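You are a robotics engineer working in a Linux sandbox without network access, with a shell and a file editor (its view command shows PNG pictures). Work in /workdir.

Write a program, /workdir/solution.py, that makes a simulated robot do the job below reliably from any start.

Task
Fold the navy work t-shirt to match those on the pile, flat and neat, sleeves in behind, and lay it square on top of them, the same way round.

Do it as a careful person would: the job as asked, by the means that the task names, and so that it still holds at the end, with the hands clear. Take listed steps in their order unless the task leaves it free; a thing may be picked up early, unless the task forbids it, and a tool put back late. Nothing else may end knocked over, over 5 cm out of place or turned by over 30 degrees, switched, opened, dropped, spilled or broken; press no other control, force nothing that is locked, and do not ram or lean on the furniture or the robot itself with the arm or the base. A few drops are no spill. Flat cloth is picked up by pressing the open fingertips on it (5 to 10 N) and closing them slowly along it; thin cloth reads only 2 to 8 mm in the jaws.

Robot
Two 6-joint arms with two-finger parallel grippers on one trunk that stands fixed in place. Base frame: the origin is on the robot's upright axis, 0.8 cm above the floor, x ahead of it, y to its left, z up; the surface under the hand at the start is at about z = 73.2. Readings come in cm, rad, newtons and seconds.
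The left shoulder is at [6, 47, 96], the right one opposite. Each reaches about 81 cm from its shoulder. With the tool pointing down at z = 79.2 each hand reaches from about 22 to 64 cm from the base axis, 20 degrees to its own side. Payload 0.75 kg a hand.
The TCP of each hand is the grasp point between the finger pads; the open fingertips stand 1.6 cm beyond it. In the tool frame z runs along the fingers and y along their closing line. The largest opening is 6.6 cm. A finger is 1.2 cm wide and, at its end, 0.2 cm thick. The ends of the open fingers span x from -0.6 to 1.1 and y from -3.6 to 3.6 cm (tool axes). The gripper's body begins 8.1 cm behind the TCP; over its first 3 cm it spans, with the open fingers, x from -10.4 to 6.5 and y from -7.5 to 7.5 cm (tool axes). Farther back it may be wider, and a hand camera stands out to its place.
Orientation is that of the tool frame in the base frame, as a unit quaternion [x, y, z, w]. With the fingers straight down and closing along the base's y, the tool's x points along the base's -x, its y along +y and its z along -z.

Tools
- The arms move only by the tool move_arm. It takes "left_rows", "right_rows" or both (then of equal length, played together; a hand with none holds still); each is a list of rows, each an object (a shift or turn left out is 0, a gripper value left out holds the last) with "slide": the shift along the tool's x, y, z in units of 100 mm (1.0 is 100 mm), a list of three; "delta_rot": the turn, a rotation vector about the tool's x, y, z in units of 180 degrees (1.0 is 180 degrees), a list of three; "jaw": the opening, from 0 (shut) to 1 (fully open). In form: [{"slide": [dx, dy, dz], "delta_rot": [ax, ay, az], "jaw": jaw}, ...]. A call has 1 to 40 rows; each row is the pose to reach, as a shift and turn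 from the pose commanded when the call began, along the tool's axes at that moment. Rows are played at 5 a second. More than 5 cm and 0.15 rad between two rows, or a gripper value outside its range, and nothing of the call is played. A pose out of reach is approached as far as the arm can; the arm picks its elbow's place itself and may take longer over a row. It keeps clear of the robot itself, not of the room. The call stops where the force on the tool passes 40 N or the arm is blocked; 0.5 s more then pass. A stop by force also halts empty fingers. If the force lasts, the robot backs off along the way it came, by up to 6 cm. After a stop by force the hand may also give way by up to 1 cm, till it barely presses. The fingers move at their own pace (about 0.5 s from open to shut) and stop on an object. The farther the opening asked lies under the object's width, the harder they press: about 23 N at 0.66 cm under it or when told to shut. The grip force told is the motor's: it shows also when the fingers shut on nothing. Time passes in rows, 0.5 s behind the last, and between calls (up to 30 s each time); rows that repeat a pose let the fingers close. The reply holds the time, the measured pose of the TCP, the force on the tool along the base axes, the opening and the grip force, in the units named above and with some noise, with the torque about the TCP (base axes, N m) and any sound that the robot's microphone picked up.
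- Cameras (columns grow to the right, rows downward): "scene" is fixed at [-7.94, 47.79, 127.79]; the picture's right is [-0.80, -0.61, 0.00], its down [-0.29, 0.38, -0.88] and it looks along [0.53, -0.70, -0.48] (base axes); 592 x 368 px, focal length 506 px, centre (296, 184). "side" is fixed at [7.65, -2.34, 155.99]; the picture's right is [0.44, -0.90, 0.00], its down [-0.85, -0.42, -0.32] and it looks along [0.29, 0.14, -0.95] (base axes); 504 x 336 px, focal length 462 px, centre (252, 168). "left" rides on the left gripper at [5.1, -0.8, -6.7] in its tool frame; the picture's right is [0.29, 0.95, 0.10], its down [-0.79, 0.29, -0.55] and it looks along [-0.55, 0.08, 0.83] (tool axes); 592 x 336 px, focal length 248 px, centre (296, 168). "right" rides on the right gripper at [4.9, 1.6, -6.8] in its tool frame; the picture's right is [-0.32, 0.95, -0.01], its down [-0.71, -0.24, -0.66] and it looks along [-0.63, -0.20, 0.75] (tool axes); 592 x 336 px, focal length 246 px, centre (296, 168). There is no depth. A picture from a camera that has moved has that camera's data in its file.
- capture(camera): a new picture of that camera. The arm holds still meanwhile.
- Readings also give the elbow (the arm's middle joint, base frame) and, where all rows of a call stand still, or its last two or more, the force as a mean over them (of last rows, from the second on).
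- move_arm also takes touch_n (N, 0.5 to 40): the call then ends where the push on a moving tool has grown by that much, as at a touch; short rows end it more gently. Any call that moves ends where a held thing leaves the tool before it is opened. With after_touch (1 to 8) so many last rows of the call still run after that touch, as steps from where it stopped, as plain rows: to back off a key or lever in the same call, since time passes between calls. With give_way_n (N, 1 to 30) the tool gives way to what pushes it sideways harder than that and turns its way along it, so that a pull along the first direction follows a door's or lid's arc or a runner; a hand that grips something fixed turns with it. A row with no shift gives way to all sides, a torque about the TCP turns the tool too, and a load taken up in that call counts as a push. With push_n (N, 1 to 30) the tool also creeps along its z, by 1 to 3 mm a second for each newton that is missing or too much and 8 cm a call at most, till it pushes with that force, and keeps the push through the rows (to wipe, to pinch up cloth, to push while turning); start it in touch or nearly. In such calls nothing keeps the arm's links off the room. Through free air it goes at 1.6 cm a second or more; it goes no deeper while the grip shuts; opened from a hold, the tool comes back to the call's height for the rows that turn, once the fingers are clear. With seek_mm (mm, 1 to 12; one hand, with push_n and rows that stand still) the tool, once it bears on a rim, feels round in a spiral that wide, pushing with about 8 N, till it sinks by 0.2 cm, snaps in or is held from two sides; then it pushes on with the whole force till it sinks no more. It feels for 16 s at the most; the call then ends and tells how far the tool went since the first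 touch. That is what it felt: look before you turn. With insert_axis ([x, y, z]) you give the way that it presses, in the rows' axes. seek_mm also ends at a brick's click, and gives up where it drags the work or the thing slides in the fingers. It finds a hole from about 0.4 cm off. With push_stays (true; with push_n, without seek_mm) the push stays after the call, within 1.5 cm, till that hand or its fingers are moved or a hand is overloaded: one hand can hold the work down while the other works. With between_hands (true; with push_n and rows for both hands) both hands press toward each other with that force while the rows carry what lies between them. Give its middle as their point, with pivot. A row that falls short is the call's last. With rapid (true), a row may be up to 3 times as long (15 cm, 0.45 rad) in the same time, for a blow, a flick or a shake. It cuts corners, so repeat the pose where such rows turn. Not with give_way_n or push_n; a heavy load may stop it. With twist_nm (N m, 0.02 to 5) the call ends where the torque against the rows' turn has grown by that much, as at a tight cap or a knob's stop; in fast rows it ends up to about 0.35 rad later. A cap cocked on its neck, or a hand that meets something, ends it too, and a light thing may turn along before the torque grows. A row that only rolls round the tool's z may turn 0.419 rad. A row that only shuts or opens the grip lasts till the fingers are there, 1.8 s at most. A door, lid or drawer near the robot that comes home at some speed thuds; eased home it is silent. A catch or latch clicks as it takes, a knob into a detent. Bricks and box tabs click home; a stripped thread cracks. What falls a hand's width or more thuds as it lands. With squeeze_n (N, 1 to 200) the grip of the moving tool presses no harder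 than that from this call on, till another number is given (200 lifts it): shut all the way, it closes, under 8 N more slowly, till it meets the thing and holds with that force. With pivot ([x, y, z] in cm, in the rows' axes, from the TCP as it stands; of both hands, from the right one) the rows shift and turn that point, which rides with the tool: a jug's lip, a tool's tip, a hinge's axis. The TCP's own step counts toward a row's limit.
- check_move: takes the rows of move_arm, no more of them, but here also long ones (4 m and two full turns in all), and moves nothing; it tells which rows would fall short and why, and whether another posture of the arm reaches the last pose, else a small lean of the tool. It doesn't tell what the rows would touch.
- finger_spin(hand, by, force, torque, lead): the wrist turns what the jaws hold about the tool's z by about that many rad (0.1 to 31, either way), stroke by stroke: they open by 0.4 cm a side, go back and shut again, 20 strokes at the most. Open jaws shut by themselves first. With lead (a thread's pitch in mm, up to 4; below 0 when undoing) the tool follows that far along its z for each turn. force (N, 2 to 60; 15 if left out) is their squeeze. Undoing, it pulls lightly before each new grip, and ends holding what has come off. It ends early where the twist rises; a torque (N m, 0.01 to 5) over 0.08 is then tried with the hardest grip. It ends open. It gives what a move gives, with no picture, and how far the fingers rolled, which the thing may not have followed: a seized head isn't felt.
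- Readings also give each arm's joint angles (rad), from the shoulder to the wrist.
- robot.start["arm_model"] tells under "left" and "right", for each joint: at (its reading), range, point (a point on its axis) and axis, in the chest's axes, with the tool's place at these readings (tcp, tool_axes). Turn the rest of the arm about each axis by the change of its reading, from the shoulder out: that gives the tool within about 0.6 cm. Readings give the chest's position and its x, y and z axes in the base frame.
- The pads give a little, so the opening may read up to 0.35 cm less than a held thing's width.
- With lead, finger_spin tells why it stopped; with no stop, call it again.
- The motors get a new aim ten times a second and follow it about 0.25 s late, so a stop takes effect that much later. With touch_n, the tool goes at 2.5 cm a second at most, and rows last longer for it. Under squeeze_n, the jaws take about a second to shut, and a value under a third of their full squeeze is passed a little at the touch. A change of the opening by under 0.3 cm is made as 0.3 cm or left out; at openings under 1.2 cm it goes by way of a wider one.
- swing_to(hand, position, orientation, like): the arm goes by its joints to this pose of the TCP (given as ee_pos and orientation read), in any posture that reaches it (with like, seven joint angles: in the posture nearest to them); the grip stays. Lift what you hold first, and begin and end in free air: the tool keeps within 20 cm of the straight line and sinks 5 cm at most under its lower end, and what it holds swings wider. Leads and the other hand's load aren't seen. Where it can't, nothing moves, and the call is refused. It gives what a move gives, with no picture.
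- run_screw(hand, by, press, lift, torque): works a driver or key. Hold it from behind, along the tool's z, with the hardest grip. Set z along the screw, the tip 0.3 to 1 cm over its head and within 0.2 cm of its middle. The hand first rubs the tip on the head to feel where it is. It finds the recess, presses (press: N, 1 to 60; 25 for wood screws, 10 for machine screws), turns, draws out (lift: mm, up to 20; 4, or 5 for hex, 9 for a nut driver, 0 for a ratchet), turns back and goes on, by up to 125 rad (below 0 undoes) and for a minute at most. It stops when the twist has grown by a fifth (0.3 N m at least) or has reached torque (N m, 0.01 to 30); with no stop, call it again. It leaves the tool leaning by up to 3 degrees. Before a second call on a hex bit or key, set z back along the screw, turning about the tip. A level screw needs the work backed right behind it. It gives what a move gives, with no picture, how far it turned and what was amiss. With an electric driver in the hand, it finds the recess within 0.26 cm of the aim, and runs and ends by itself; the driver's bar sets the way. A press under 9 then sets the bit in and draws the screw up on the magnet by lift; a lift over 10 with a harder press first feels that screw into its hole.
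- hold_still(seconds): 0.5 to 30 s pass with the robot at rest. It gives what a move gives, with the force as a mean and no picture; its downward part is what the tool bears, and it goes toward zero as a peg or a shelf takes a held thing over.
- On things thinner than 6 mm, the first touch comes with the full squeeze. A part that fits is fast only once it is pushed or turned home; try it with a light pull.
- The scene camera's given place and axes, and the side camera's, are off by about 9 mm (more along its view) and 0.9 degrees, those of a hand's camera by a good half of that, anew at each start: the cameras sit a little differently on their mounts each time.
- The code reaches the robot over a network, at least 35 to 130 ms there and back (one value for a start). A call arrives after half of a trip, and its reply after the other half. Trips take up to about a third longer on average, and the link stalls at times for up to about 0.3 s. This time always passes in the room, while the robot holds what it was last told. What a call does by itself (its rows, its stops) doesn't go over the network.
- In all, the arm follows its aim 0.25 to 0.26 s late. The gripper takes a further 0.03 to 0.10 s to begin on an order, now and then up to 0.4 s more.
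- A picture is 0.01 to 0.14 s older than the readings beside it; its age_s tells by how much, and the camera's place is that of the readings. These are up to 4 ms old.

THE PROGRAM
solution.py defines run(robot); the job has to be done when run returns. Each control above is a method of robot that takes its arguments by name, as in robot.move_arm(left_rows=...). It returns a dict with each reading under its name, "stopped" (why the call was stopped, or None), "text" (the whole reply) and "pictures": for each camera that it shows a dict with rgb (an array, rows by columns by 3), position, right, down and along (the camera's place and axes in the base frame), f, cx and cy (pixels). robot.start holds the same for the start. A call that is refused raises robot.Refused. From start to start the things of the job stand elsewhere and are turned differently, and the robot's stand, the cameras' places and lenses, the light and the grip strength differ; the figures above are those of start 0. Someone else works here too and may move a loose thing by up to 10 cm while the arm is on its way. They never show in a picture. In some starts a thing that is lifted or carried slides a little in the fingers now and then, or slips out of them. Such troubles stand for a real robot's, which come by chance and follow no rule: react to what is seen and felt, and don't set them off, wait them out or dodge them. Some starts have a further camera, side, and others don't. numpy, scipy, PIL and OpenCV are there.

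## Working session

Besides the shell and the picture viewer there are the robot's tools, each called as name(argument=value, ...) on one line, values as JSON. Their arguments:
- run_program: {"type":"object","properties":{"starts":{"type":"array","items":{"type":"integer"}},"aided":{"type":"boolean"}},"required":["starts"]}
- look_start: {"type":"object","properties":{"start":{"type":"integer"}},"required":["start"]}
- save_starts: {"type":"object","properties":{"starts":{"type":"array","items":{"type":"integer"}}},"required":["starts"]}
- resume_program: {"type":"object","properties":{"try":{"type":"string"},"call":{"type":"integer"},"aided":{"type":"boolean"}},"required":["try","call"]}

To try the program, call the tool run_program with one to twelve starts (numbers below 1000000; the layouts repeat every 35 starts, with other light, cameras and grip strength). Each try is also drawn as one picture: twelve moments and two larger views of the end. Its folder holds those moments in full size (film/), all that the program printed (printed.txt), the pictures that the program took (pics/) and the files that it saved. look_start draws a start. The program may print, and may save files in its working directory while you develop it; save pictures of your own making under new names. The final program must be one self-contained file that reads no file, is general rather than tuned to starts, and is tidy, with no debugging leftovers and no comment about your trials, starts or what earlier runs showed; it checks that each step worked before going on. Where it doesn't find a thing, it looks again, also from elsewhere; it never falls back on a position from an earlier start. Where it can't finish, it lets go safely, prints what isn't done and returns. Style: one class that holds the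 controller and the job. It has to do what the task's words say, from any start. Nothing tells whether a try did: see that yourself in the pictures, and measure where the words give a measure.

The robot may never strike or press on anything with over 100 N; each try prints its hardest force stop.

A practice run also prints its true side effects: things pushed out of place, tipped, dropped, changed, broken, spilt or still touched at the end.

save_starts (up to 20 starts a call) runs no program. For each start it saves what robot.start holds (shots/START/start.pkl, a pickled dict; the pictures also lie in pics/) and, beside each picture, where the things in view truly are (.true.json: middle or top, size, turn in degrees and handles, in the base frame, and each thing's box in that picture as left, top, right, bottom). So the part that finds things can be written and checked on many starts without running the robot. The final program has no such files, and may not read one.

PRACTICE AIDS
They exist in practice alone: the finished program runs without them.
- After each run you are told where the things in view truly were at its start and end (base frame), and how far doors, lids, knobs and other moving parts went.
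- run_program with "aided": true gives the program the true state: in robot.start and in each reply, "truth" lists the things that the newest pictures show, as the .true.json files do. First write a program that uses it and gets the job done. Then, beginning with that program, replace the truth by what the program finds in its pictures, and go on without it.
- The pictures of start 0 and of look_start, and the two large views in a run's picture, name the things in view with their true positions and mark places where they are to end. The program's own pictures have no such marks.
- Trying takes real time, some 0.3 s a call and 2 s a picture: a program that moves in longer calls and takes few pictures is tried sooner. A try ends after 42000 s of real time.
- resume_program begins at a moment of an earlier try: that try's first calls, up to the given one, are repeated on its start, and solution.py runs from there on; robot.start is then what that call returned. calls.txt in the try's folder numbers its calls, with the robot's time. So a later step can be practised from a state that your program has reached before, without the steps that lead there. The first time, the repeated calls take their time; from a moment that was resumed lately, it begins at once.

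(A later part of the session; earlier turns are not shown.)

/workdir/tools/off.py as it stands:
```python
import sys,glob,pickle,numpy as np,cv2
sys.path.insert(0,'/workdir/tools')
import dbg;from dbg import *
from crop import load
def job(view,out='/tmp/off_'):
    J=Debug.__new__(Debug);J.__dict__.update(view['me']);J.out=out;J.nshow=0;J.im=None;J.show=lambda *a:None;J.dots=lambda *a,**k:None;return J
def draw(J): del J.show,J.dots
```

```bash
cd /workdir && cat src/3_vision.py src/4_find.py src/9_debug.py
```

```text
    # ---------------------------------------------------------------- seeing

    def shoot(self, camera):
        """A picture, with how the robot's errors bear on the pose of its camera."""
        view = dict(self.robot.capture(camera=camera)['pictures'][camera])
        view['position'] = np.array(view['position'], float)
        view['levers'] = np.zeros((6, len(self.errors)))
        view['levers'][:, ERRORS[camera]] = (levers(camera, *self.reading(camera), view['position'])
                                             if camera in HANDS else FIXED_DOUBT)
        self.keep(view, camera)  #D
        return view

    def look(self, spots, height=40.):
        """Pictures from above. spots: for each hand the place that it is to see."""
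        goals = {}
        for h, spot in spots.items():
            way = np.asarray(spot, float) - SHOULDER[h][:2]
            for lean in (15., 10., 5., 0., -6., -12.):
                out = np.linalg.norm(way) + 5 - lean / 6 - height * np.tan(np.radians(24 - lean))
                tip = np.r_[offset(SHOULDER[h], bearing(way), np.clip(out, 26, 46)), self.table + height - 8]
                tip[0] = max(tip[0], 27)
                axes = attitude(bearing(way), lean, bearing(way) + 180)
                if strain(h, tip, axes[None], self.table)[0] == 0:
                    break
            goals[h], self.yaw[h] = [(tip, axes)], bearing(way)
        self.glide(goals, jaw=1, hold=1)
        return [self.shoot(h) for h in spots]

    def search(self, find, *sights):
        """Looks at these spots, and then from elsewhere, till find has what it seeks. Gives the views and its result."""
        views = []
        for ahead, out in ((0, 0), (-8, 6), (7, -6)):
            for spots in sights:
                views += self.look({h: np.add(spot, (ahead, out * SIDE[h])) for h, spot in spots.items()})
            try:
                return views, find(views)
            except Setback as trouble:
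                failure = trouble
                log('SEARCH', trouble)  #D
        raise failure

    def flatten(self, view, image, height):
        """Draws an image of a view onto the chart, as if all that it shows lay at that height."""
        change = view['levers'] @ self.errors
        axes = Rotation.from_rotvec(change[:3]).apply([view['right'], view['down'], view['along']])
        lens = np.array([[view['f'], 0, view['cx']], [0, view['f'], view['cy']], [0, 0, 1]])
        plane = np.c_[[CELL, 0, 0], [0, CELL, 0], np.r_[ORIGIN, self.table + height] - view['position'] - change[3:]]
        return cv2.warpPerspective(image, lens @ axes @ plane, CHART, flags=cv2.INTER_LINEAR | cv2.WARP_INVERSE_MAP)

    def colours(self, view, height):
        """Charts of where one view shows navy cloth, and where something light: the table, or the print."""
        rgb = self.flatten(view, cv2.GaussianBlur(np.float32(view['rgb']), (0, 0), 0.7), height)
        some = rgb[::6, ::6].reshape(-1, 3)
        some = some[some.min(1) > 0]
        if len(some) < 50:
            return np.zeros((2, *rgb.shape[:2]), bool)
        white = np.median(some[some.min(1) >= max(np.percentile(some.min(1), (92, 99.3)) * (1, 0.75))], 0)
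        red, green, blue = cv2.split(rgb / white + np.float32(0.03))
        navy = np.uint8((blue > 1.3 * red) & (blue > 1.2 * green))
        navy = cv2.dilate(cv2.morphologyEx(navy, cv2.MORPH_OPEN, disk(CELL)), disk(CELL)) > 0
        return navy, green > 0.6

    def chart(self, views, height=0.4):
        """Charts of the cloth, of the bare table round it and of the light print on it, as the views agree on them."""
        navy, light = np.any([self.colours(view, height) for view in views], 0)
        cloth = cv2.morphologyEx(np.uint8(navy), cv2.MORPH_CLOSE, disk(0.6)) > 0
        cloth = ndimage.binary_fill_holes(cloth & ~light)
        self.show(views, height, cloth, light)  #D
        return cloth, light & ~cloth, light & cloth

    def has_moved(self, views, spots):
        """Whether the hands' cameras now show the cloth round these spots elsewhere than the views did."""
        cloth, bare, _ = self.chart(views)
        for h, (place, _) in spots.items():
            navy, light = self.colours(self.shoot(h), 0.4)
            clash = cv2.erode(np.uint8(cloth & light & ~navy | bare & navy), disk(1.2))
            near = np.linalg.norm(places(clash) - place, axis=1) < 6
            log('moved', h, near.sum(), 'depth %.1f' % max([0, *sample(CELL * ndimage.distance_transform_edt(cloth & light | bare & navy), place + np.argwhere(disk(6)) * CELL - 6)]))  #D
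            if near.any():
                return True
        return False

    def landmarks(self, view):
        """Marks on the cloth that can be found again in other views: chart places, rays as read, descriptions."""
        grey = np.log(self.flatten(view, np.float32(view['rgb']).mean(2), 3) + 12)
        grey = np.uint8(np.clip(128 + 170 * (grey - cv2.GaussianBlur(grey, (0, 0), 12)), 0, 255))
        near = cv2.morphologyEx(np.uint8(self.colours(view, 3)[0]), cv2.MORPH_CLOSE, np.ones((31, 31)))
        sift = cv2.SIFT_create(600, contrastThreshold=0.02)
        marks = {k.pt: cv2.KeyPoint(*k.pt, k.size, 0, k.response, k.octave)
                 for k in sift.detect(grey, cv2.dilate(near, disk(0.4)))}
        if len(marks) < 6:
            return None
        marks, looks = sift.compute(grey, list(marks.values()))
        spots = ORIGIN + CELL * np.array([k.pt for k in marks])
        rays = np.c_[spots, np.full(len(spots), self.table + 3)] - view['position']
        return spots, rays / np.linalg.norm(rays, axis=1)[:, None], np.sqrt(looks / looks.sum(1)[:, None])

    def calibrate(self, views):
        """Finds the errors of arms and cameras, and a first table height, by making the views' rays meet."""
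        self.errors[:] = 0
        found = [(i, marks) for i, marks in enumerate(map(self.landmarks, views)) if marks]
        pairs = []
        for (i, (spots_i, rays_i, looks_i)), (j, (spots_j, rays_j, looks_j)) in itertools.combinations(found, 2):
            unlike = np.sqrt(np.maximum(2 - 2 * looks_i @ looks_j.T, 0))
            unlike[np.linalg.norm(spots_i[:, None] - spots_j, axis=2) > 14] = 9
            match, (best, second) = unlike.argmin(1), np.sort(unlike, 1)[:, :2].T
            good = np.flatnonzero((best < np.minimum(0.78 * second, 0.5)) & (best == unlike.min(0)[match]))
            if len(good) >= 6:
                pairs += [(i, j, rays_i[k], rays_j[match[k]]) for k in good[::max(1, len(good) // 30)]]
        if len(pairs) < 200:
            return False
        i, j, rays_i, rays_j = map(np.array, zip(*pairs))
        effects, cameras = np.array([v['levers'] for v in views]), np.array([v['position'] for v in views])

        def meet(errors):
            change = effects @ errors
            turns, eyes = Rotation.from_rotvec(change[:, :3]), cameras + change[:, 3:]
            a, b, base = turns[i].apply(rays_i), turns[j].apply(rays_j), eyes[j] - eyes[i]
            normal, off_a, off_b = np.cross(a, b), np.cross(base, a), np.cross(base, b)
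            miss = (normal * base).sum(1) / np.sqrt((off_a ** 2 + off_b ** 2).sum(1))
            return miss, eyes[i, 2] + a[:, 2] * (off_b * normal).sum(1) / (normal ** 2).sum(1)

        def costs(errors, scale):
            miss = meet(errors)[0] / scale
            return np.r_[np.sign(miss) * np.sqrt(2 * np.log1p(miss ** 2 / 2)), errors]

        for scale in (0.05, 0.015, 0.004):
            self.errors = least_squares(costs, self.errors, args=(scale,), max_nfev=25).x
        miss, z = meet(self.errors)
        self.table = np.percentile(z[abs(miss) < 0.005], 10) - 0.6
        self.aim = {h: self.amend(h, self.sent[h], 1) for h in HANDS}
        log('calibrated', len(miss), 'inliers %.2f' % np.mean(abs(miss) < 0.008), 'z', np.percentile(z[abs(miss) < 0.005], [5, 10, 50]))  #D
        return np.mean(abs(miss) < 0.008) > 0.75

    @staticmethod
    def outline(mask):
        """The border of the largest patch of a chart, counterclockwise, a point each CELL."""
        contours = cv2.findContours(np.uint8(mask), cv2.RETR_EXTERNAL, cv2.CHAIN_APPROX_NONE)[0]
        border = max(contours, key=cv2.contourArea, default=())
        if len(border) < 200:
            raise Setback('the cloth is not in sight')
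        line = ORIGIN + CELL * border[::1 if cv2.contourArea(border, True) > 0 else -1, 0]
        line = ndimage.gaussian_filter1d(line, 1, axis=0, mode='wrap')
        run = np.r_[0, np.cumsum(np.linalg.norm(np.diff(line, axis=0), axis=1))]
        return np.transpose([np.interp(np.arange(0, run[-1], CELL), run, c) for c in line.T])

    @staticmethod
    def corners(line, bare, least):
        """The indices at which an outline turns outward by at least that angle, with bare table round it."""
        span = int(1.6 / CELL)
        before, after = line - np.roll(line, span, 0), np.roll(line, -span, 0) - line
        turn = wrap(bearing(after.T) - bearing(before.T))
        peaks = np.flatnonzero((turn > least) & (turn == ndimage.maximum_filter1d(turn, 2 * span, mode='wrap')))
        clear = sample(cv2.dilate(np.uint8(bare), disk(1.4)), line)
        return [k for k in peaks if clear.take(range(k - span, k + span), mode='wrap').mean() > 0.85]

    @staticmethod
    def patches(cloth):
        """The separate things in a chart of cloth, also where they touch, the largest first."""
        cores, count = ndimage.label(ndimage.distance_transform_edt(cloth) > 9 / CELL)
        nearest = ndimage.distance_transform_edt(cores == 0, return_distances=False, return_indices=True)
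        owner = cores[tuple(nearest)] * ndimage.binary_propagation(cores, mask=cloth)
        return sorted((owner == k + 1 for k in range(count)), key=np.sum, reverse=True)

    # ---------------------------------------------------------------- finding

    def find_edge(self, views):
        """The table's near edge, as x over y."""
        cloth, bare, _ = self.chart(views, 0)
        top = cv2.morphologyEx(np.uint8(cloth | bare), cv2.MORPH_CLOSE, disk(1))
        line = self.outline(cv2.morphologyEx(top, cv2.MORPH_OPEN, disk(3)))
        ys = [y for y in range(-40, 41, 2) if np.any(abs(line[:, 1] - y) < 0.5)]
        near = np.float32([(line[abs(line[:, 1] - y) < 0.5, 0].min(), y) for y in ys])
        dx, dy, x, y = cv2.fitLine(near, cv2.DIST_L1, 0, 0.01, 0.01).ravel()
        return np.poly1d([dx / dy, x - y * dx / dy])

    @staticmethod
    def badge(marks):
        """The middle of the largest solid patch of print, if there is one."""
        labels, count = ndimage.label(cv2.morphologyEx(np.uint8(marks), cv2.MORPH_OPEN, disk(1.6)))
        return places(max((labels == k + 1 for k in range(count)), key=np.sum)).mean(0) if count else None

    def measure_pile(self, views):
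        """Finds the pile, the printed patch that is all but a rectangle, and takes its measures."""
        cloth, _, marks = self.chart(views, 2.5)
        for patch in self.patches(cloth):
            points, badge = places(patch), self.badge(marks & patch)
            middle, size, angle = cv2.minAreaRect(np.float32(points))
            if badge is None or len(points) * CELL ** 2 < 0.82 * np.prod(size) or not 1.1 < max(size) / min(size) < 1.6:
                continue
            angle += 90 * (size[0] < size[1])
            angle += 180 * ((places(marks & patch).mean(0) - badge) @ heading(angle) > 0)
            band = abs((points - middle) @ heading(angle)) < 10
            self.size = np.array([max(size), band.sum() * CELL ** 2 / 20])
            self.pile = np.array(middle), wrap(angle)
            self.print = local(places(marks & patch)[::12], *self.pile)
            log('pile', self.pile, self.size, local(badge, *self.pile), len(self.print))  #D
            return
        raise Setback('the pile is not in sight')

    @staticmethod
    def match(terms, middle, angle, spin=2.):
        """The pose, near the given one, at which sets of points cover most of their charts, and that sum of shares."""
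        terms = [(cv2.GaussianBlur(np.float32(chart), (0, 0), 2), points) for chart, points in terms]
        for step, count in ((0.8, 18), (0.15, 8)):
            grid = middle + step * np.array(list(itertools.product(range(-count, count + 1), repeat=2)))
            fits = []
            for a in angle + spin * step * np.arange(-count, count + 1):
                turn = np.array([heading(a), heading(a + 90)])
                score = sum(sample(chart, grid[:, None] + points @ turn).mean(1) for chart, points in terms)
                fits.append((score.max(), a, grid[score.argmax()]))
            fit, angle, middle = max(fits, key=lambda f: f[0])
        return middle, angle, fit

    def match_pile(self, views, middle, angle, height=2.5):
        """The pose, near the given one, at which the pile's rim and print fit the pictures best, and how well."""
        cloth, bare, marks = self.chart(views, height)
        t = np.linspace(-0.85, 0.85, 12)
        rim = np.concatenate([np.c_[t, 0 * t + s][:, ::d] for s in (-1, 1) for d in (1, -1)])
        outward = np.trunc(rim)
        rim = rim * self.size / 2
        collar = outward[:, 0] > 0
        inner = np.r_[rim - outward * np.where(collar, 4.5, 0.6)[:, None], rim * 0.5]
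        middle, angle, fit = self.match([(bare, rim + outward * 0.6), (cloth - 2. * bare - 1, inner), (marks, self.print)], middle, angle)
        self.dots([offset(middle, angle, *(self.size / 2 * s)) for s in ((1, 1), (1, -1), (-1, -1), (-1, 1))], closed=True)  #D
        return middle, angle, fit

    def beside_pile(self, cloth, margin=2.):
        """A chart of cloth without the pile."""
        corners = [offset(*self.pile, *((self.size / 2 + margin) * s)) for s in ((1, 1), (1, -1), (-1, -1), (-1, 1))]
        labels, _ = ndimage.label(cv2.fillConvexPoly(np.uint8(cloth), np.int32((corners - ORIGIN) / CELL), 0))
        return labels == 1 + np.bincount(labels.ravel(), minlength=2)[1:].argmax()

    def hem_corners(self, views, guess, strung_out):
        """The corners of the hem, for each hand its own. Those of a heap lie toward the robot, far apart.

        Those of a shirt that has been strung out by one of them lie near the guess.
        """
        cloth, bare, _ = self.chart(views)
        line = self.outline(self.beside_pile(cloth))
        x, y = places(np.ones_like(bare)).T
        corners = line[self.corners(line, bare | (x < self.edge(y) + 0.5).reshape(bare.shape), 42)]
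        self.dots(corners, (0, 255, 255)); self.dots(guess.values(), (255, 0, 255))  #D

        def fits(left, right):
            if strung_out:
                return (np.linalg.norm(left - right) > HEM - 9
                        and max(np.linalg.norm(left - guess['left']), np.linalg.norm(right - guess['right'])) < 14)
            along = bearing(left - right)
            return abs(along - 90) < 70 and max(local(line, left, along)[:, 1]) < 6

        pairs = [(a, b) for a, b in itertools.permutations(corners, 2)
                 if HEM / 2 < np.linalg.norm(a - b) < HEM + 2 and fits(a, b)]
        if not pairs:
            raise Setback('the corners of the hem are not in sight')
        return dict(zip(HANDS, min(pairs, key=lambda pair: sum(p[0] - self.edge(p[1]) for p in pair)
                                   - 0.7 * np.linalg.norm(pair[0] - pair[1]))))

    def waist(self, views, corners):
        """On the shirt laid with its hem flat: where the fold across meets each side. corners are guesses."""
        cloth, bare, _ = self.chart(views)
        shirt = self.beside_pile(cloth, 0.5)
        rim = np.array([(0, y) for y in np.arange(-0.9, 1, 0.1)] + [(-x, y) for x in np.arange(0.05, 1, 0.1) for y in (-1, 1)])
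        outer, inner = (rim * (HEM_TO_FOLD, HEM / 2 + gap) + (gap, 0) for gap in (1.5, -2))
        middle, _, fit = self.match([(bare, outer), (shirt, inner)], (corners['left'] + corners['right']) / 2,
                                    axis := bearing(corners['left'] - corners['right']) - 90, 0.7)
        log('waist fit %.2f' % fit, middle - (corners['left'] + corners['right']) / 2)  #D
        line, ends = self.outline(shirt), {}
        for h in HANDS:
            ahead, out = (local(line, middle, axis) * (1, SIDE[h]) - (0, HEM / 2)).T
            hem = ahead[(abs(ahead) < 6) & (abs(out + 5.5) < 3)]
            side = out[(abs(ahead + HEM_TO_FOLD - 5) < 5) & (abs(out) < 7)]
            if fit < 1.4 or min(len(hem), len(side)) < 15:
                raise Setback('the lower half of the shirt does not lie flat')
            ends[h] = offset(middle, axis, np.median(hem) - HEM_TO_FOLD, (HEM / 2 + np.median(side) - 2.2) * SIDE[h])
        self.dots(ends.values())  #D
        return ends

    def shoulder(self, views, neck, axis):
        """On the shirt folded in half: where the left fold starts, near the shoulder. neck and axis are guesses."""
        cloth, bare, marks = self.chart(views)
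        shirt = self.beside_pile(cloth, 0.5)
        middle, angle, fit = self.match([(marks & shirt, self.print)], offset(neck, axis, 18), axis + 180, 0.7)
        if fit < 0.3:
            raise Setback('the print is not in sight')
        line = self.outline(shirt)
        tip = offset(middle, angle, self.size[0] / 2 + 0.5, -COLLAR / 2)
        tips = [p for p in line[self.corners(line, bare, 30)] if np.linalg.norm(p - tip) < 4]
        log('shoulder: print', middle, 'axis %.1f fit %.2f' % (angle - 180, fit), 'tips', [local(p, middle, angle) for p in tips])  #D
        tip = min(tips, key=lambda p: np.linalg.norm(p - tip), default=tip)
        axis = bearing(middle - tip) + np.degrees(np.arctan(COLLAR / (self.size[0] + 1)))
        spot = offset(tip, axis, 8, (self.size[1] - COLLAR) / 2 - 0.3)
        self.dots([middle, tip, spot]); log('shoulder: tip', tip, 'axis %.1f' % axis, spot)  #D
        return spot

    def fold_end(self, views, corner):
        """On the shirt folded in half: where the left fold ends, near the far edge. corner is a guess."""
        cloth, bare, _ = self.chart(views)
        line = self.outline(cloth)
        ends = [k for k in self.corners(line, bare, 30) if np.linalg.norm(line[k] - corner) < 12]
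        if not ends:
            raise Setback('the corner of the fold is not in sight')
        end = max(ends, key=lambda k: line[k] @ heading(55))
        fold = line.take(range(end, end - int(20 / CELL), -1), 0, mode='wrap')
        k = np.argmax(np.linalg.norm(fold - line[end], axis=1) > (HEM - self.size[1]) / 2 + 1.7)
        spot = offset(fold[k], bearing(fold[k + 25] - fold[k - 25]) + 90, -1.2)
        self.dots([line[end], spot]); log('fold end', line[end], spot)  #D
        return spot



import os, pickle, time, traceback, json
np.set_printoptions(precision=2, suppress=True, linewidth=160)
LIVE = '/runs/' in os.getcwd() or 'mock' in os.getcwd()
LOG = open('log.txt', 'w') if LIVE else None
def log(*a): print(*a, file=LOG, flush=True)
START = int(os.getcwd().split('start')[-1].split('_')[0]) if 'start' in os.getcwd() else -1
_V = json.load(open('/workdir/src/var.json')) if os.path.exists('/workdir/src/var.json') else {}
VAR = {**_V.get('all', {}), **_V.get(str(START), {})}
def var(name, default): return VAR.get(name, default)


class Tap:
    def __init__(s, robot): s.r = robot; s.start = robot.start; s.Refused = robot.Refused; s.n = 0; s.things = {}; s.see(robot.start)
    def see(s, r):
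        for t in sorted(r.get('truth') or [], key=lambda t: t.get('centre', [0, 0, 0])[2]): s.things[t['name'][:4]] = t
        low = sorted([t for t in r.get('truth') or [] if t['name'][:4] == 'fold'], key=lambda t: t['centre'][2])
        if len(low) > 1: s.things['low'] = low[0]
    def __getattr__(s, k):
        def f(**kw):
            r = getattr(s.r, k)(**kw); s.n += 1; s.see(r); return r
        return f


class Debug(ShirtFolder):
    def __init__(s, robot):
        s.t0 = time.time(); s.views = []; s.nshow = 0; s.stage = ''; s.im = None; s.out = ''
        super().__init__(Tap(robot))
    def mark(s, name):
        s.stage = name; log(f'=== {name} t={s.state["time_s"]:.1f} real={time.time()-s.t0:.0f} #{s.robot.n}')
        if var('stop', '') == name: raise KeyboardInterrupt
    def rep(s, what, hands):
        o = f"[{time.time()-s.t0:5.0f} t={s.state['time_s']:.1f} #{s.robot.n}] {s.state['stopped'] or ''}"
        for h in hands:
            o += f" | {h[0]} {(s.tip(h)-s.table*UP).round(1)} e={(-s.lag(h)).round(1)} ln={np.degrees(np.arccos(min(1,-s.aim[h][1][2,2]))):.0f} F={np.round(s.state[h+'_force']).astype(int)} w={s.state[h+'_gripper_width']}/{s.state[h+'_grip_force']:.0f}"
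        log(' '.join(o.split()))
    def keep(s, view, cam):
        view.update(cam=cam, n=s.robot.n, stage=s.stage, things=dict(s.robot.things))
        os.makedirs('v', exist_ok=True)
        pickle.dump(dict(view={k: v for k, v in view.items() if k != 'rgb'}, me={k: v for k, v in vars(s).items() if k not in ('robot', 'state', 'views', 'im')}), open(f'v/{s.robot.n:03d}_{cam}.pkl', 'wb'))
    def spy(s, *cams):
        for c in cams or ('side',):
            if c in s.robot.start['pictures']: s.shoot(c)
    def truth(s, shirt=1):
        t = s.robot.things.get('navy', {}) if shirt else {}; p = s.robot.things.get('fold', {})
        log('truth', *[f'{k}={t[k]}'.replace(', ', ',') for k in t if k not in ('name', 'box')], 'pile', p.get('centre'), p.get('yaw', -90) + 90, 'low', *s.robot.things.get('low', {}).get('centre', ()), s.robot.things.get('low', {}).get('yaw', -90) + 90)
    def show(s, views, height, cloth, light):
        S = W = 0
        for v in views[-4:]:
            im = s.flatten(v, np.float32(v['rgb']), height); n, l = s.colours(v, height)
            if l.sum() < 50: continue
            w = (n | l) / (1 + (((np.indices(n.shape)[::-1].transpose(1, 2, 0) * CELL + ORIGIN - v['position'][:2]) ** 2).sum(2) / 200)) ** 6 + 1e-9 * (im.sum(2) > 0)
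            S = S + im / np.median(im[l][::9], 0) * w[..., None]; W = W + w
        im = np.uint8(255 * np.clip(1.5 * S / (W + 1e-20)[..., None], 0, 1))[..., ::-1].copy()
        im[cloth & ~ndimage.binary_erosion(cloth)] = (0, 200, 0)
        s.im = im; s.nshow += 1; s.dots([])
    def dots(s, pts, colour=(0, 0, 255), closed=False):
        P = [tuple(np.rint((np.asarray(p)[:2] - ORIGIN) / CELL).astype(int).tolist()) for p in pts]
        if closed: cv2.polylines(s.im, [np.array(P)], True, colour, 1)
        else:
            for p in P: cv2.circle(s.im, p, 2, colour, -1)
        cv2.imwrite(f'{s.out}c{s.nshow:02d}_{s.stage}.png', s.im.transpose(1, 0, 2)[::-1, ::-1])


def run(robot):
    job = Debug(robot); log('VAR', VAR)
    try: job.run()
    except KeyboardInterrupt: pass
    except Exception: log(traceback.format_exc()); raise
```

```bash
cd /workdir && cat tools/res_tail.py; echo ------; cat tools/sum.sh; echo ------; cat tools/tru.py; echo -----; cat tools/reg.py; echo ----; cat tools/edges.py; echo ---; cat tools/pk.py; cat tools/ed.py
```

```text
def resumed(robot, run, n):
    import glob
    job = Debug(robot)
    f = [f for f in sorted(glob.glob(f'/workdir/runs/{run}/v/*.pkl')) if int(f.split('/')[-1][:3]) <= n][-1]
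    me = pickle.load(open(f, 'rb'))['me']
    for k in ('errors', 'table', 'edge', 'size', 'print', 'height', 'home', 'pile'): setattr(job, k, me[k])
    job.aim = {h: job.amend(h, job.sent[h], 1) for h in HANDS}; job.yaw = {'left': 0., 'right': 30.}
    for h in HANDS: job.swing(h, (34, 30 * SIDE[h], job.table + 30), attitude(0.), 0.)
    return job

def tell(job):
    job.mark('check'); job.look({'right': offset(*job.pile, -2)}, 44)
    t, p = job.robot.things['navy'], job.robot.things['fold']; P = p['centre'][:2], p['yaw'] + 90
    c = local(np.array(t['corners'])[:, :2], *P); c = c[np.argsort(bearing(c.T) % 360)]
    print(*np.round(c, 1).ravel(), 'neck', *local(t['neck'][:2], *P).round(1), 'hem', *local(np.array(t['own_corners'])[:2, :2], *P).round(1).ravel(), 'top %.1f' % (t['top_z'] - p['centre'][2]), 'pile', *P[0], P[1])
------
#!/bin/bash
# sum.sh RUN : key lines, edges, packet picture
cd /workdir; S=$(ls -d runs/$1_start* | sed 's/.*start//' | sort -n)
for s in $S; do echo -n "#$s "; grep -h '^VAR {.[a-z]\|^PINCH\|^span\|^inspect\|^SEARCH\|^TROUBLE\|^table\|^moved [a-z]* [1-9]\|Error' runs/$1_start$s/log.txt | tr -d "'{}:,()[]" | sed 's/left //; s/right //; s/\([0-9]\.[0-9][0-9]\)[0-9]*/\1/g; s/PINCH \(...\)[a-z]*/\1/; s/^table.*edge *[^ ]* */edge /; s/\(0\.[0-9]*\) \([0-9]*\)\.[0-9]\b/\1\/\2/g; s/^span [^ ]*/len/; s/inspect beyond\( [^ ]*\).*/bey\1/' | tr '\n' ';'; echo; done
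python3 tools/edges.py $1 | cut -c1-${W:-82}
python3 tools/pk.py ${C:-4} $(for s in $S; do echo $1_$s:check:right:0; done)
------
# tru.py RUN: the packet's true corners and neck in the top pile shirt's frame
import sys,re,glob,json,numpy as np
np.set_printoptions(precision=1,suppress=True,linewidth=200)
R=[]
for r in sys.argv[1:]:
  for f in sorted(glob.glob(f'/workdir/runs/{r}_start*/log.txt'),key=lambda f:int(f.split('start')[1][:-8])):
    t=open(f).read()
    if '=== check' not in t: continue
    L=[l for l in t.split('\n') if l.startswith('truth c')]
    if not L: continue
    l=L[-1];g=lambda k:np.array(json.loads(re.search(' '+k+r'=(\S+)',l)[1]))
    m=re.search(r'pile (\[.*\]) (\S+) low (\S+) (\S+) \S+ (\S+)',l);p=np.array(json.loads(m[1]));a=np.radians(float(m[2]));M=np.array([[np.cos(a),-np.sin(a)],[np.sin(a),np.cos(a)]])
    loc=lambda q:(q[...,:2]-p[:2])@M
    c=loc(g('corners'));c=c[np.argsort(np.arctan2(c[:,1],c[:,0])%(2*np.pi))]
    row=np.r_[c.ravel(),loc(g('neck')),loc(g('centre')),g('top_z')-p[2],loc(g('own_corners')[:2]).ravel()];R.append(row)
    print('%4s'%f.split('start')[1][:-8],' '.join('%5.1f'%x for x in row))
print('      topL        botL        botR        topR        neck        centre      top   hemR        hemL')
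for n,x in(('med',np.median(R,0)),('std',np.std(R,0))):print('%4s'%n,' '.join('%5.1f'%v for v in x))
-----
import sys,re,glob,subprocess,os,json,numpy as np
np.set_printoptions(precision=2,suppress=True,linewidth=200)
num=lambda s:np.array([float(x) for x in re.findall(r'-?\d+\.?\d*(?:e-?\d+)?',s)])
hd=lambda a:np.array([np.cos(np.radians(a)),np.sin(np.radians(a))])
def hands(l): return {h:(num(p),num(e),float(ln),float(w),float(f)) for h,p,e,ln,w,f in re.findall(r'\| ([lr]) \[(.*?)\] e=\[(.*?)\] ln=(\d+).*?w=([\d.]+)/(\d+)',l)}
D=[]
for r in sys.argv[1:]:
    c=f'/tmp/edges{r}.txt'
    if not os.path.exists(c): open(c,'w').write(subprocess.run(['python3','tools/edges.py',r],capture_output=True,text=True).stdout)
    for l in open(c):
        t=l.split()
        if not t[0].isdigit(): continue
        e=np.array(t[1:17],float); T=open(f'runs/{r}_start{t[0]}/log.txt').read(); L=T.split('\n')
        if e[6]<-23: continue
        f={}
        sp=num([l for l in L if l.startswith('span')][-1]); f['len']=sp[0]; ax=f['axis']=sp[2]; f['dlen']=sp[1]-sp[0]
        s=[l for l in L if l.startswith('shoulder: print')][-1]; n=num(s); pm=n[:2]; f['ax-print']=ax-n[2]; f['notip']=float(len(n)<5)
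        n=num([l for l in L if l.startswith('shoulder: tip')][-1]); f['ax-tip']=ax-n[2]; sh=n[3:5]
        fe=[num(l) for l in L if l.startswith('fold end')]; wa=fe[-1][2:]
        f['moved']=(fe[-1][2:]-fe[0][2:])@hd(ax+90); f['printoff']=(sh-pm)@hd(ax+90)
        f['ax-fold']=ax+90-np.degrees(np.arctan2(*(fe[-1][:2]-wa)[::-1]))
        I=[i for i,l in enumerate(L) if l.startswith('PINCH sides')]
        R=[hands(L[i-2])['r'] for i in I if 'right' in L[i]][-1]; Lf=hands(L[I[-1]-2])['l']
        f['latR']=(R[0][:2]-sh)@hd(ax+90); f['latL']=(Lf[0][:2]-wa)@hd(ax+90); f['alongL']=(Lf[0][:2]-wa)@hd(ax); f['leanR']=R[2]; f['leanL']=Lf[2]
        f['span']=np.linalg.norm(R[0][:2]-Lf[0][:2])
        H=[hands(l) for l in L[I[-1]:I[-1]+30] if l[:1]=='['][0]; f['wR']=H['r'][3]; f['wL']=H['l'][3]; f['dz']=H['l'][1][2]-H['r'][1][2]; f['taut']=np.linalg.norm(H['l'][0]-H['r'][0])-f['span']
        f['zR']=R[0][2]; f['zL']=Lf[0][2]
        p=num([l for l in L[:I[0]] if l.startswith('pile [')][-1]); f['px'],f['py'],f['pa']=p[:3]
        f['height']=num([l for l in L if l.startswith('table')][0])[1]
        f['size']=num([l for l in L if l.startswith('pile (')][-1].replace('float64',''))[4]
        for st in('spread','half'):
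            i=[i for i,l in enumerate(L) if l.startswith('PINCH '+st)][-1]; H=[hands(l) for l in L[i:i+5] if l[:1]=='['][0]; f[st+'L']=H['l'][3]; f[st+'R']=H['r'][3]
        tl=[l for l in L[I[-1]:I[-1]+30] if l.startswith('truth')][0]; Hh=[hands(l) for l in L[I[-1]:L.index(tl,I[-1])] if l[:1]=='['][-1]
        oc=num(tl.split('own_corners=')[1])[:12].reshape(4,3); nk=num(tl.split('neck=')[1])[:3]; ce=num(tl.split('centre=')[1])[:3]; o=Hh['l'][0].copy(); o[2]+=num([l for l in L if l.startswith('table')][0])[0]
        A=np.array([[*hd(p[2]),0],[*hd(p[2]+90),0],[0,0,1]]); ridge=A@(Hh['r'][0]-Hh['l'][0]); f['rx'],f['ry'],f['rz']=ridge
        if os.environ.get('T'):
          for nm,q in zip(('hemR','hemL','slL','slR','neck','cen'),[*oc,nk,ce]):
            for a,v in zip('xyz',A@(q-o)): f[nm+a]=v
        f['Lx']=(A@(o-[*p[:2],0]))[0]; f['Ly']=(A@(o-[*p[:2],0]))[1]
        y=dict(angle=e[12]-e[15],botL=e[6]-e[13]+e[15]*.16,botR=e[7]-e[13]-e[15]*.16,tips=np.nanmean(e[8:10])-e[13],leftC=e[0]-e[14]-e[15]*.17,leftM=e[1]-e[14],leftF=e[2]-e[14]+e[15]*.19,right=np.nanmean(e[3:6])-e[14],printy=e[11]-e[14])
        D.append((r,t[0],f,y))
K=list(D[0][2]);X=np.array([[d[2][k] for k in K] for d in D]);run=np.array([d[0] for d in D])
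def dem(A):
    A=A.copy()
    for r in set(run): A[run==r]-=np.nanmean(A[run==r],0)
    return np.nan_to_num(A)
Xd=dem(X); print(len(D),' '.join(f'{k} {m:.2f}±{s:.2f}' for k,m,s in zip(K,X.mean(0),Xd.std(0))))
for k in D[0][3]:
    y0=np.array([d[3][k] for d in D]);y=dem(y0);sel=[];o=f'{k} '+' '.join('%.1f'%np.nanmean(y0[run==r]) for r in sorted(set(run)))+f' sd {y.std():.2f}:'
    for _ in range(4):
        res=lambda s:(y-Xd[:,s]@np.linalg.lstsq(Xd[:,s],y,rcond=None)[0]).std()
        j=min(range(len(K)),key=lambda j:res(sel+[j]));sel.append(j);o+=f' {K[j]}->{res(sel):.2f}'
    print(o,np.linalg.lstsq(Xd[:,sel],y,rcond=None)[0])
if os.environ.get('F'):
    s=[K.index(k) for k in os.environ['F'].split(',')]
    for k in D[0][3]:
        y=dem(np.array([d[3][k] for d in D]));b=np.linalg.lstsq(Xd[:,s],y,rcond=None)[0];r=(y-Xd[:,s]@b).std()
        print(k,'%.2f->%.2f'%(y.std(),r),b,'t',b/(r*np.sqrt(np.diag(np.linalg.inv(Xd[:,s].T@Xd[:,s])))))
if os.environ.get('P'):
    ks=os.environ['P'].split(',')
    print(ks)
    for d in sorted(D,key=lambda d:d[3]['angle']): print(d[0],d[1],'ang %.1f botL %.1f botR %.1f |'%(d[3]['angle'],d[3]['botL'],d[3]['botR']),*['%.1f'%d[2][k] for k in ks],'out %.1f'%((d[2]['px']-48)*.82+(d[2]['py']+22)*.57))
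----
# edges.py RUN [stage]: packet edges in the true pile frame (box is +-18.6, +-14.3), from the hand camera
import sys,glob,re
sys.path.insert(0,'/workdir/tools')
from off import *
np.set_printoptions(precision=1,suppress=True,sign=' ',linewidth=200)
def edges(J,V,c,yaw,h):
    cloth,bare,marks=J.chart(V,h);line=J.outline(cloth);line=line[sample(cv2.dilate(np.uint8(bare),disk(1.0)),line)>0];p=local(line,c,yaw)
    def med(m,k): return np.median(p[m,k]) if m.sum()>2 else np.nan
    x,y=p.T;o=[med((abs(x-a)<3)&(y*s>8)&(y*s<20),1) for s in (1,-1) for a in (10,0,-11)]+[med((abs(y-a)<3)&(x<-10),0) for a in (9,-9)]+[x[(abs(y-a)<5)&(x<25)].max(initial=0) or np.nan for a in (7,-7)]
    m,a,f=J.match([(marks,J.print)],c,yaw,0.7)
    return np.r_[o,local(m,c,yaw),a-yaw]
rows=[];print('      left(col mid fold)  right(col mid fold) bottom(l r) tips(l r) print x y a | believed pile - true')
for d in sorted(glob.glob(f'/workdir/runs/{sys.argv[1]}_start*'),key=lambda d:int(d.split('start')[1])):
    st=sys.argv[2] if len(sys.argv)>2 else 'check'
    V=load(d.split('/')[-1],st,['right'])[-(2 if st[:5]=='check' else 1):]
    if not V: continue
    J=job(V[0]);p=V[-1]['things']['fold'];c=np.array(p['centre'][:2]);yaw=p['yaw']+90
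    e=np.r_[edges(J,V,c,yaw,p['centre'][2]+(0.3 if st=='fetch' else 2.2)-J.table),local(J.pile[0],c,yaw),J.pile[1]-yaw];rows.append(e)
    print(d.split('start')[1].rjust(4),' '.join('%5.1f'%x for x in e),re.sub(r"[{}' ]",'',open(d+'/log.txt').readline()[4:-1]))
print('mean',' '.join('%5.1f'%x for x in np.nanmedian(rows,0)));print(' std',' '.join('%5.1f'%x for x in np.nanstd(rows,0)))
---
# pk.py cols RUN:STAGE:CAM[:index] ... : packet seen from above in the true pile's frame, with the pile's true box
import sys,cv2,numpy as np
sys.path.insert(0,'/workdir/tools')
from crop import load,grid
from scipy.spatial.transform import Rotation
def view(v,c,yaw,z,res=7,H=25):
    me=v['me'];ch=v['levers']@me['errors'];ax=Rotation.from_rotvec(ch[:3]).apply([v['right'],v['down'],v['along']])
    K=np.array([[v['f'],0,v['cx']],[0,v['f'],v['cy']],[0,0,1]]);a=np.radians(yaw)
    u=np.array([np.cos(a),np.sin(a),0]);w=np.array([-np.sin(a),np.cos(a),0])
    P=np.c_[-w/res,-u/res,np.r_[c[:2],z]+H*(u+w)-v['position']-ch[3:]]
    im=cv2.warpPerspective(v['rgb'],K@ax@P,(2*H*res,2*H*res),flags=cv2.INTER_CUBIC|cv2.WARP_INVERSE_MAP)
    im=np.uint8(np.clip(im[...,::-1]*(330/np.percentile(v['rgb'].reshape(-1,3),90,axis=0)[::-1]),0,255)).copy()
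    cv2.rectangle(im,(int((H-14.3)*res),int((H-18.6)*res)),(int((H+14.3)*res),int((H+18.6)*res)),(0,0,255),1)
    return im
if __name__=='__main__':
    ims=[]
    for s in sys.argv[2:]:
        r,st,c,*i=s.split(':');V=load(r.replace('_','_start',1),st,[c])
        if not V:continue
        v=V[int(i[0]) if i else -1];p=v['things']['fold']
        im=view(v,np.array(p['centre']),p['yaw']+90,p['centre'][2]+2.2);cv2.putText(im,r+' '+c,(2,12),0,0.45,(0,0,255),1);ims.append(im)
    grid(ims,int(sys.argv[1]))
def sub(f,*pairs):
    p='/workdir/src/'+f;s=open(p).read()
    for a,b in zip(pairs[::2],pairs[1::2]):
        assert s.count(a)==1,(f,a,s.count(a));s=s.replace(a,b)
    open(p,'w').write(s)
def put(f,start,end,text):
    p='/workdir/src/'+f;s=open(p).read();a=s.index(start);b=s.index(end,a+1) if end else len(s)
    open(p,'w').write(s[:a]+text+s[b:])
```

```bash
cd /workdir && echo '{}' > src/var.json && python3 tools/tru.py 049 && python3 tools/tru.py 052 && python3 tools/edges.py 052 && tail -3 runs/052_start313/log.txt
```

```text
 281  13.8  16.0 -18.1  12.3 -17.2 -14.2  15.6 -15.4  17.4  -0.9  -1.1  -0.5   5.1   9.6   6.6  13.4  -5.8
 289  14.3  14.5 -19.2  12.8 -17.6 -14.2  13.6 -14.9  16.1  -0.8  -2.1  -0.1   4.5   9.6   2.4  13.1  -8.2
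 293  16.8  14.4 -15.8  12.0 -17.3 -13.9  20.0 -10.0  18.6  -2.2  -0.3  -0.3   5.7  11.8   4.3  11.5  -5.8
 295  14.4  15.3 -17.9  12.6 -15.8 -14.8  16.9 -13.9  17.2   0.4  -1.1   0.1   5.0  10.1   6.6  12.2  -2.6
 296  16.3  14.4 -16.7  11.0 -15.1 -14.9  16.3 -15.9  18.0  -1.4  -0.1  -1.1   5.1  11.9   5.7  13.4  -6.6
 297  19.0  12.0 -15.7  11.2 -17.2 -12.6  16.6 -15.8  19.8  -1.6   1.1   0.1   4.3  13.1   2.9  11.7  -3.6
 298  18.9  13.8 -14.9  11.4 -14.7 -14.7  15.4 -16.0  19.3  -2.1   1.6  -0.7   4.9  12.6   2.6  13.5  -4.7
 300  17.0  12.8 -16.8  15.1 -17.1 -13.5  19.0  -9.2  17.5  -1.4  -2.0   0.2   4.7   7.3  -0.2   9.4  -6.6
 301  15.4  15.0 -18.2  11.2 -15.8 -14.0  16.5 -14.4  17.9   0.4  -0.9  -0.5   5.4  10.2   2.1  12.8  -5.0
 302  16.1  12.8 -17.8  10.7 -15.6 -13.8  16.5 -15.6  17.6   0.1  -0.3  -0.5   5.1  10.8   3.1  14.2  -5.0
 303  16.5  15.7 -16.7  14.7 -16.6 -12.2  15.9 -12.8  18.6   1.0  -0.5   0.9   4.8  12.2   6.5  10.6  -5.1
 305  15.9  14.0 -18.6  12.6 -16.5 -15.4  16.7 -15.2  18.0  -1.2  -1.4  -0.8   4.4   7.5   2.3  12.2  -6.7
      topL        botL        botR        topR        neck        centre      top   hemR        hemL
 med  16.2  14.4 -17.3  12.1 -16.6 -14.1  16.5 -15.1  17.9  -1.1  -0.7  -0.4   4.9  10.5   3.0  12.5  -5.4
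 std   1.6   1.2   1.2   1.3   0.9   0.9   1.6   2.2   1.0   1.0   1.1   0.5   0.4   1.8   2.1   1.3   1.4
 307  17.1  13.3 -17.3  12.8 -17.2 -13.8  14.4 -15.4  17.8  -0.1  -0.9  -0.5   4.4  12.2   3.6  11.9  -5.2
 309  14.9  11.9 -19.5  12.6 -17.3 -13.6  13.9 -14.5  15.5   1.2  -2.4  -0.3   4.3   8.3  -0.6  11.3  -6.9
 310  19.5  11.6 -13.6  12.4 -16.5 -14.2  15.4 -15.0  16.0  -0.9  -0.2  -1.3   4.5  19.0   9.8  13.4  -1.9
 312  19.1  13.2 -16.1   9.7 -17.0 -13.3  16.4 -14.5  19.4  -1.3   0.8   0.1   5.8   9.7  -2.6   6.5   0.5
 313  11.2  15.1 -21.6  10.7 -16.8 -15.1  15.9 -13.3  15.0   0.9  -3.1  -0.8   4.4   7.3   3.6  11.6  -2.4
 314  17.0  13.2 -16.9  12.0 -16.2 -13.6  13.9 -16.4  18.3  -1.3  -0.4  -0.9   5.0  11.5   1.5  11.9  -5.1
 315  16.5  13.8 -17.5  11.0 -16.7 -12.4  16.0 -13.6  17.0   0.6  -0.4  -0.6   4.7  12.2   1.5  13.3  -3.9
 317  14.6  13.2 -18.9  10.6 -17.0 -12.9  15.3 -14.0  16.5  -0.1  -1.3  -0.8   4.5  11.1   3.9  13.0  -3.2
 318  17.3  13.2 -18.3  10.6 -15.3 -14.1  16.8 -14.6  18.3   0.0  -0.3  -1.0   4.4  10.2   1.2  13.3  -5.5
      topL        botL        botR        topR        neck        centre      top   hemR        hemL
 med  17.0  13.2 -17.5  11.0 -16.8 -13.6  15.4 -14.5  17.0  -0.1  -0.4  -0.8   4.5  11.1   1.5  11.9  -3.9
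 std   2.4   1.0   2.1   1.0   0.6   0.7   1.0   0.9   1.4   0.9   1.1   0.4   0.4   3.2   3.3   2.0   2.1
      left(col mid fold)  right(col mid fold) bottom(l r) tips(l r) print x y a | believed pile - true
 307  13.5  13.4  13.3 -14.6 -14.4   nan -17.4 -17.5  18.7  18.4   0.4   0.9  -3.7  -0.4  -0.5   0.9 
 309  12.9  13.3  13.3 -14.8 -14.8 -14.6 -20.3 -18.2  15.3  15.6  -0.8   0.6  -4.8  -1.0  -0.8  -0.5 drop:right
 310  12.3  12.6  12.4 -15.2 -15.3 -14.8 -16.9 -17.6  17.6  16.5  -1.5   0.1  -0.3  -0.9  -1.0  -0.1 drop:right
 312  14.3  14.0   nan -14.5 -14.4   nan -16.4   nan  20.3  18.8   3.2   3.1  -2.9  -0.3   0.3   2.2 drop:left
 313  14.9  14.0  13.4 -14.3 -14.2   nan -21.2 -17.9  16.0  17.4  -0.9   0.0   8.1  -0.6  -0.2   1.2 
 314  14.2  13.9  13.4 -15.2 -14.2 -14.6 -18.0 -17.2  19.1  18.0   1.5  -0.1  -0.1  -0.5  -0.3   0.2 
 315  14.0  13.7  12.7 -14.0 -13.9   nan -17.1 -16.9  18.5  18.5   1.3   1.5   3.3  -0.0   0.2   2.6 
 317  13.8  13.5  12.6 -14.8 -14.5 -14.1 -17.6 -16.8  17.6  18.2   0.9   1.1  -0.3   0.4  -0.4  -0.5 
 318  13.3  13.1  12.6 -15.2 -14.8 -14.6 -18.3 -17.7  19.4  18.5   1.9   0.9  -3.8  -0.3  -0.9  -1.5 
mean  13.8  13.5  13.0 -14.8 -14.4 -14.6 -17.6 -17.6  18.5  18.2   0.9   0.9  -0.3  -0.4  -0.4   0.2
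 std   0.7   0.4   0.4   0.4   0.4   0.2   1.5   0.5   1.5   1.0   1.4   0.9   3.9   0.4   0.4   1.3
truth pile [49.9, -30.8, 76.4] 13.0 low 50.3 -31.1 74.4 10.0
[ 2374 t=250.9 #166] | l [32. 39.9 29.3] e=[ 0. -0.1 -0.7] ln=0 F=[ 3 -1 2] w=6.59/0 | r [ 32. -39.7 29.6] e=[ 0. 0.3 -0.4] ln=0 F=[3 1 1] w=6.59/0
truth centre=[47.1,-32.3,78.4] corners=[[68.4,-40.2,77.8],[57.4,-13.6,77.9],[26.4,-25.2,78.5],[36.9,-49.3,79.5]] top_z=80.8 own_corners=[[56.2,-25.7,77.5],[61.7,-30.5,77.6],[55.9,-26.2,78.9],[52.4,-36.4,77.5]] lies_open=0.29 neck=[64.3,-26.6,77.5] pile [49.9, -30.8, 76.4] 13.0 low 50.3 -31.1 74.4 10.0
```

```bash
cd /workdir; ls runs | tail -20
```

```text
049_start303
049_start305
050_start302
051_start281
052_start306
052_start307
052_start308
052_start309
052_start310
052_start311
052_start312
052_start313
052_start314
052_start315
052_start317
052_start318
053_start313
054_start313
055_start313
056_start313
```

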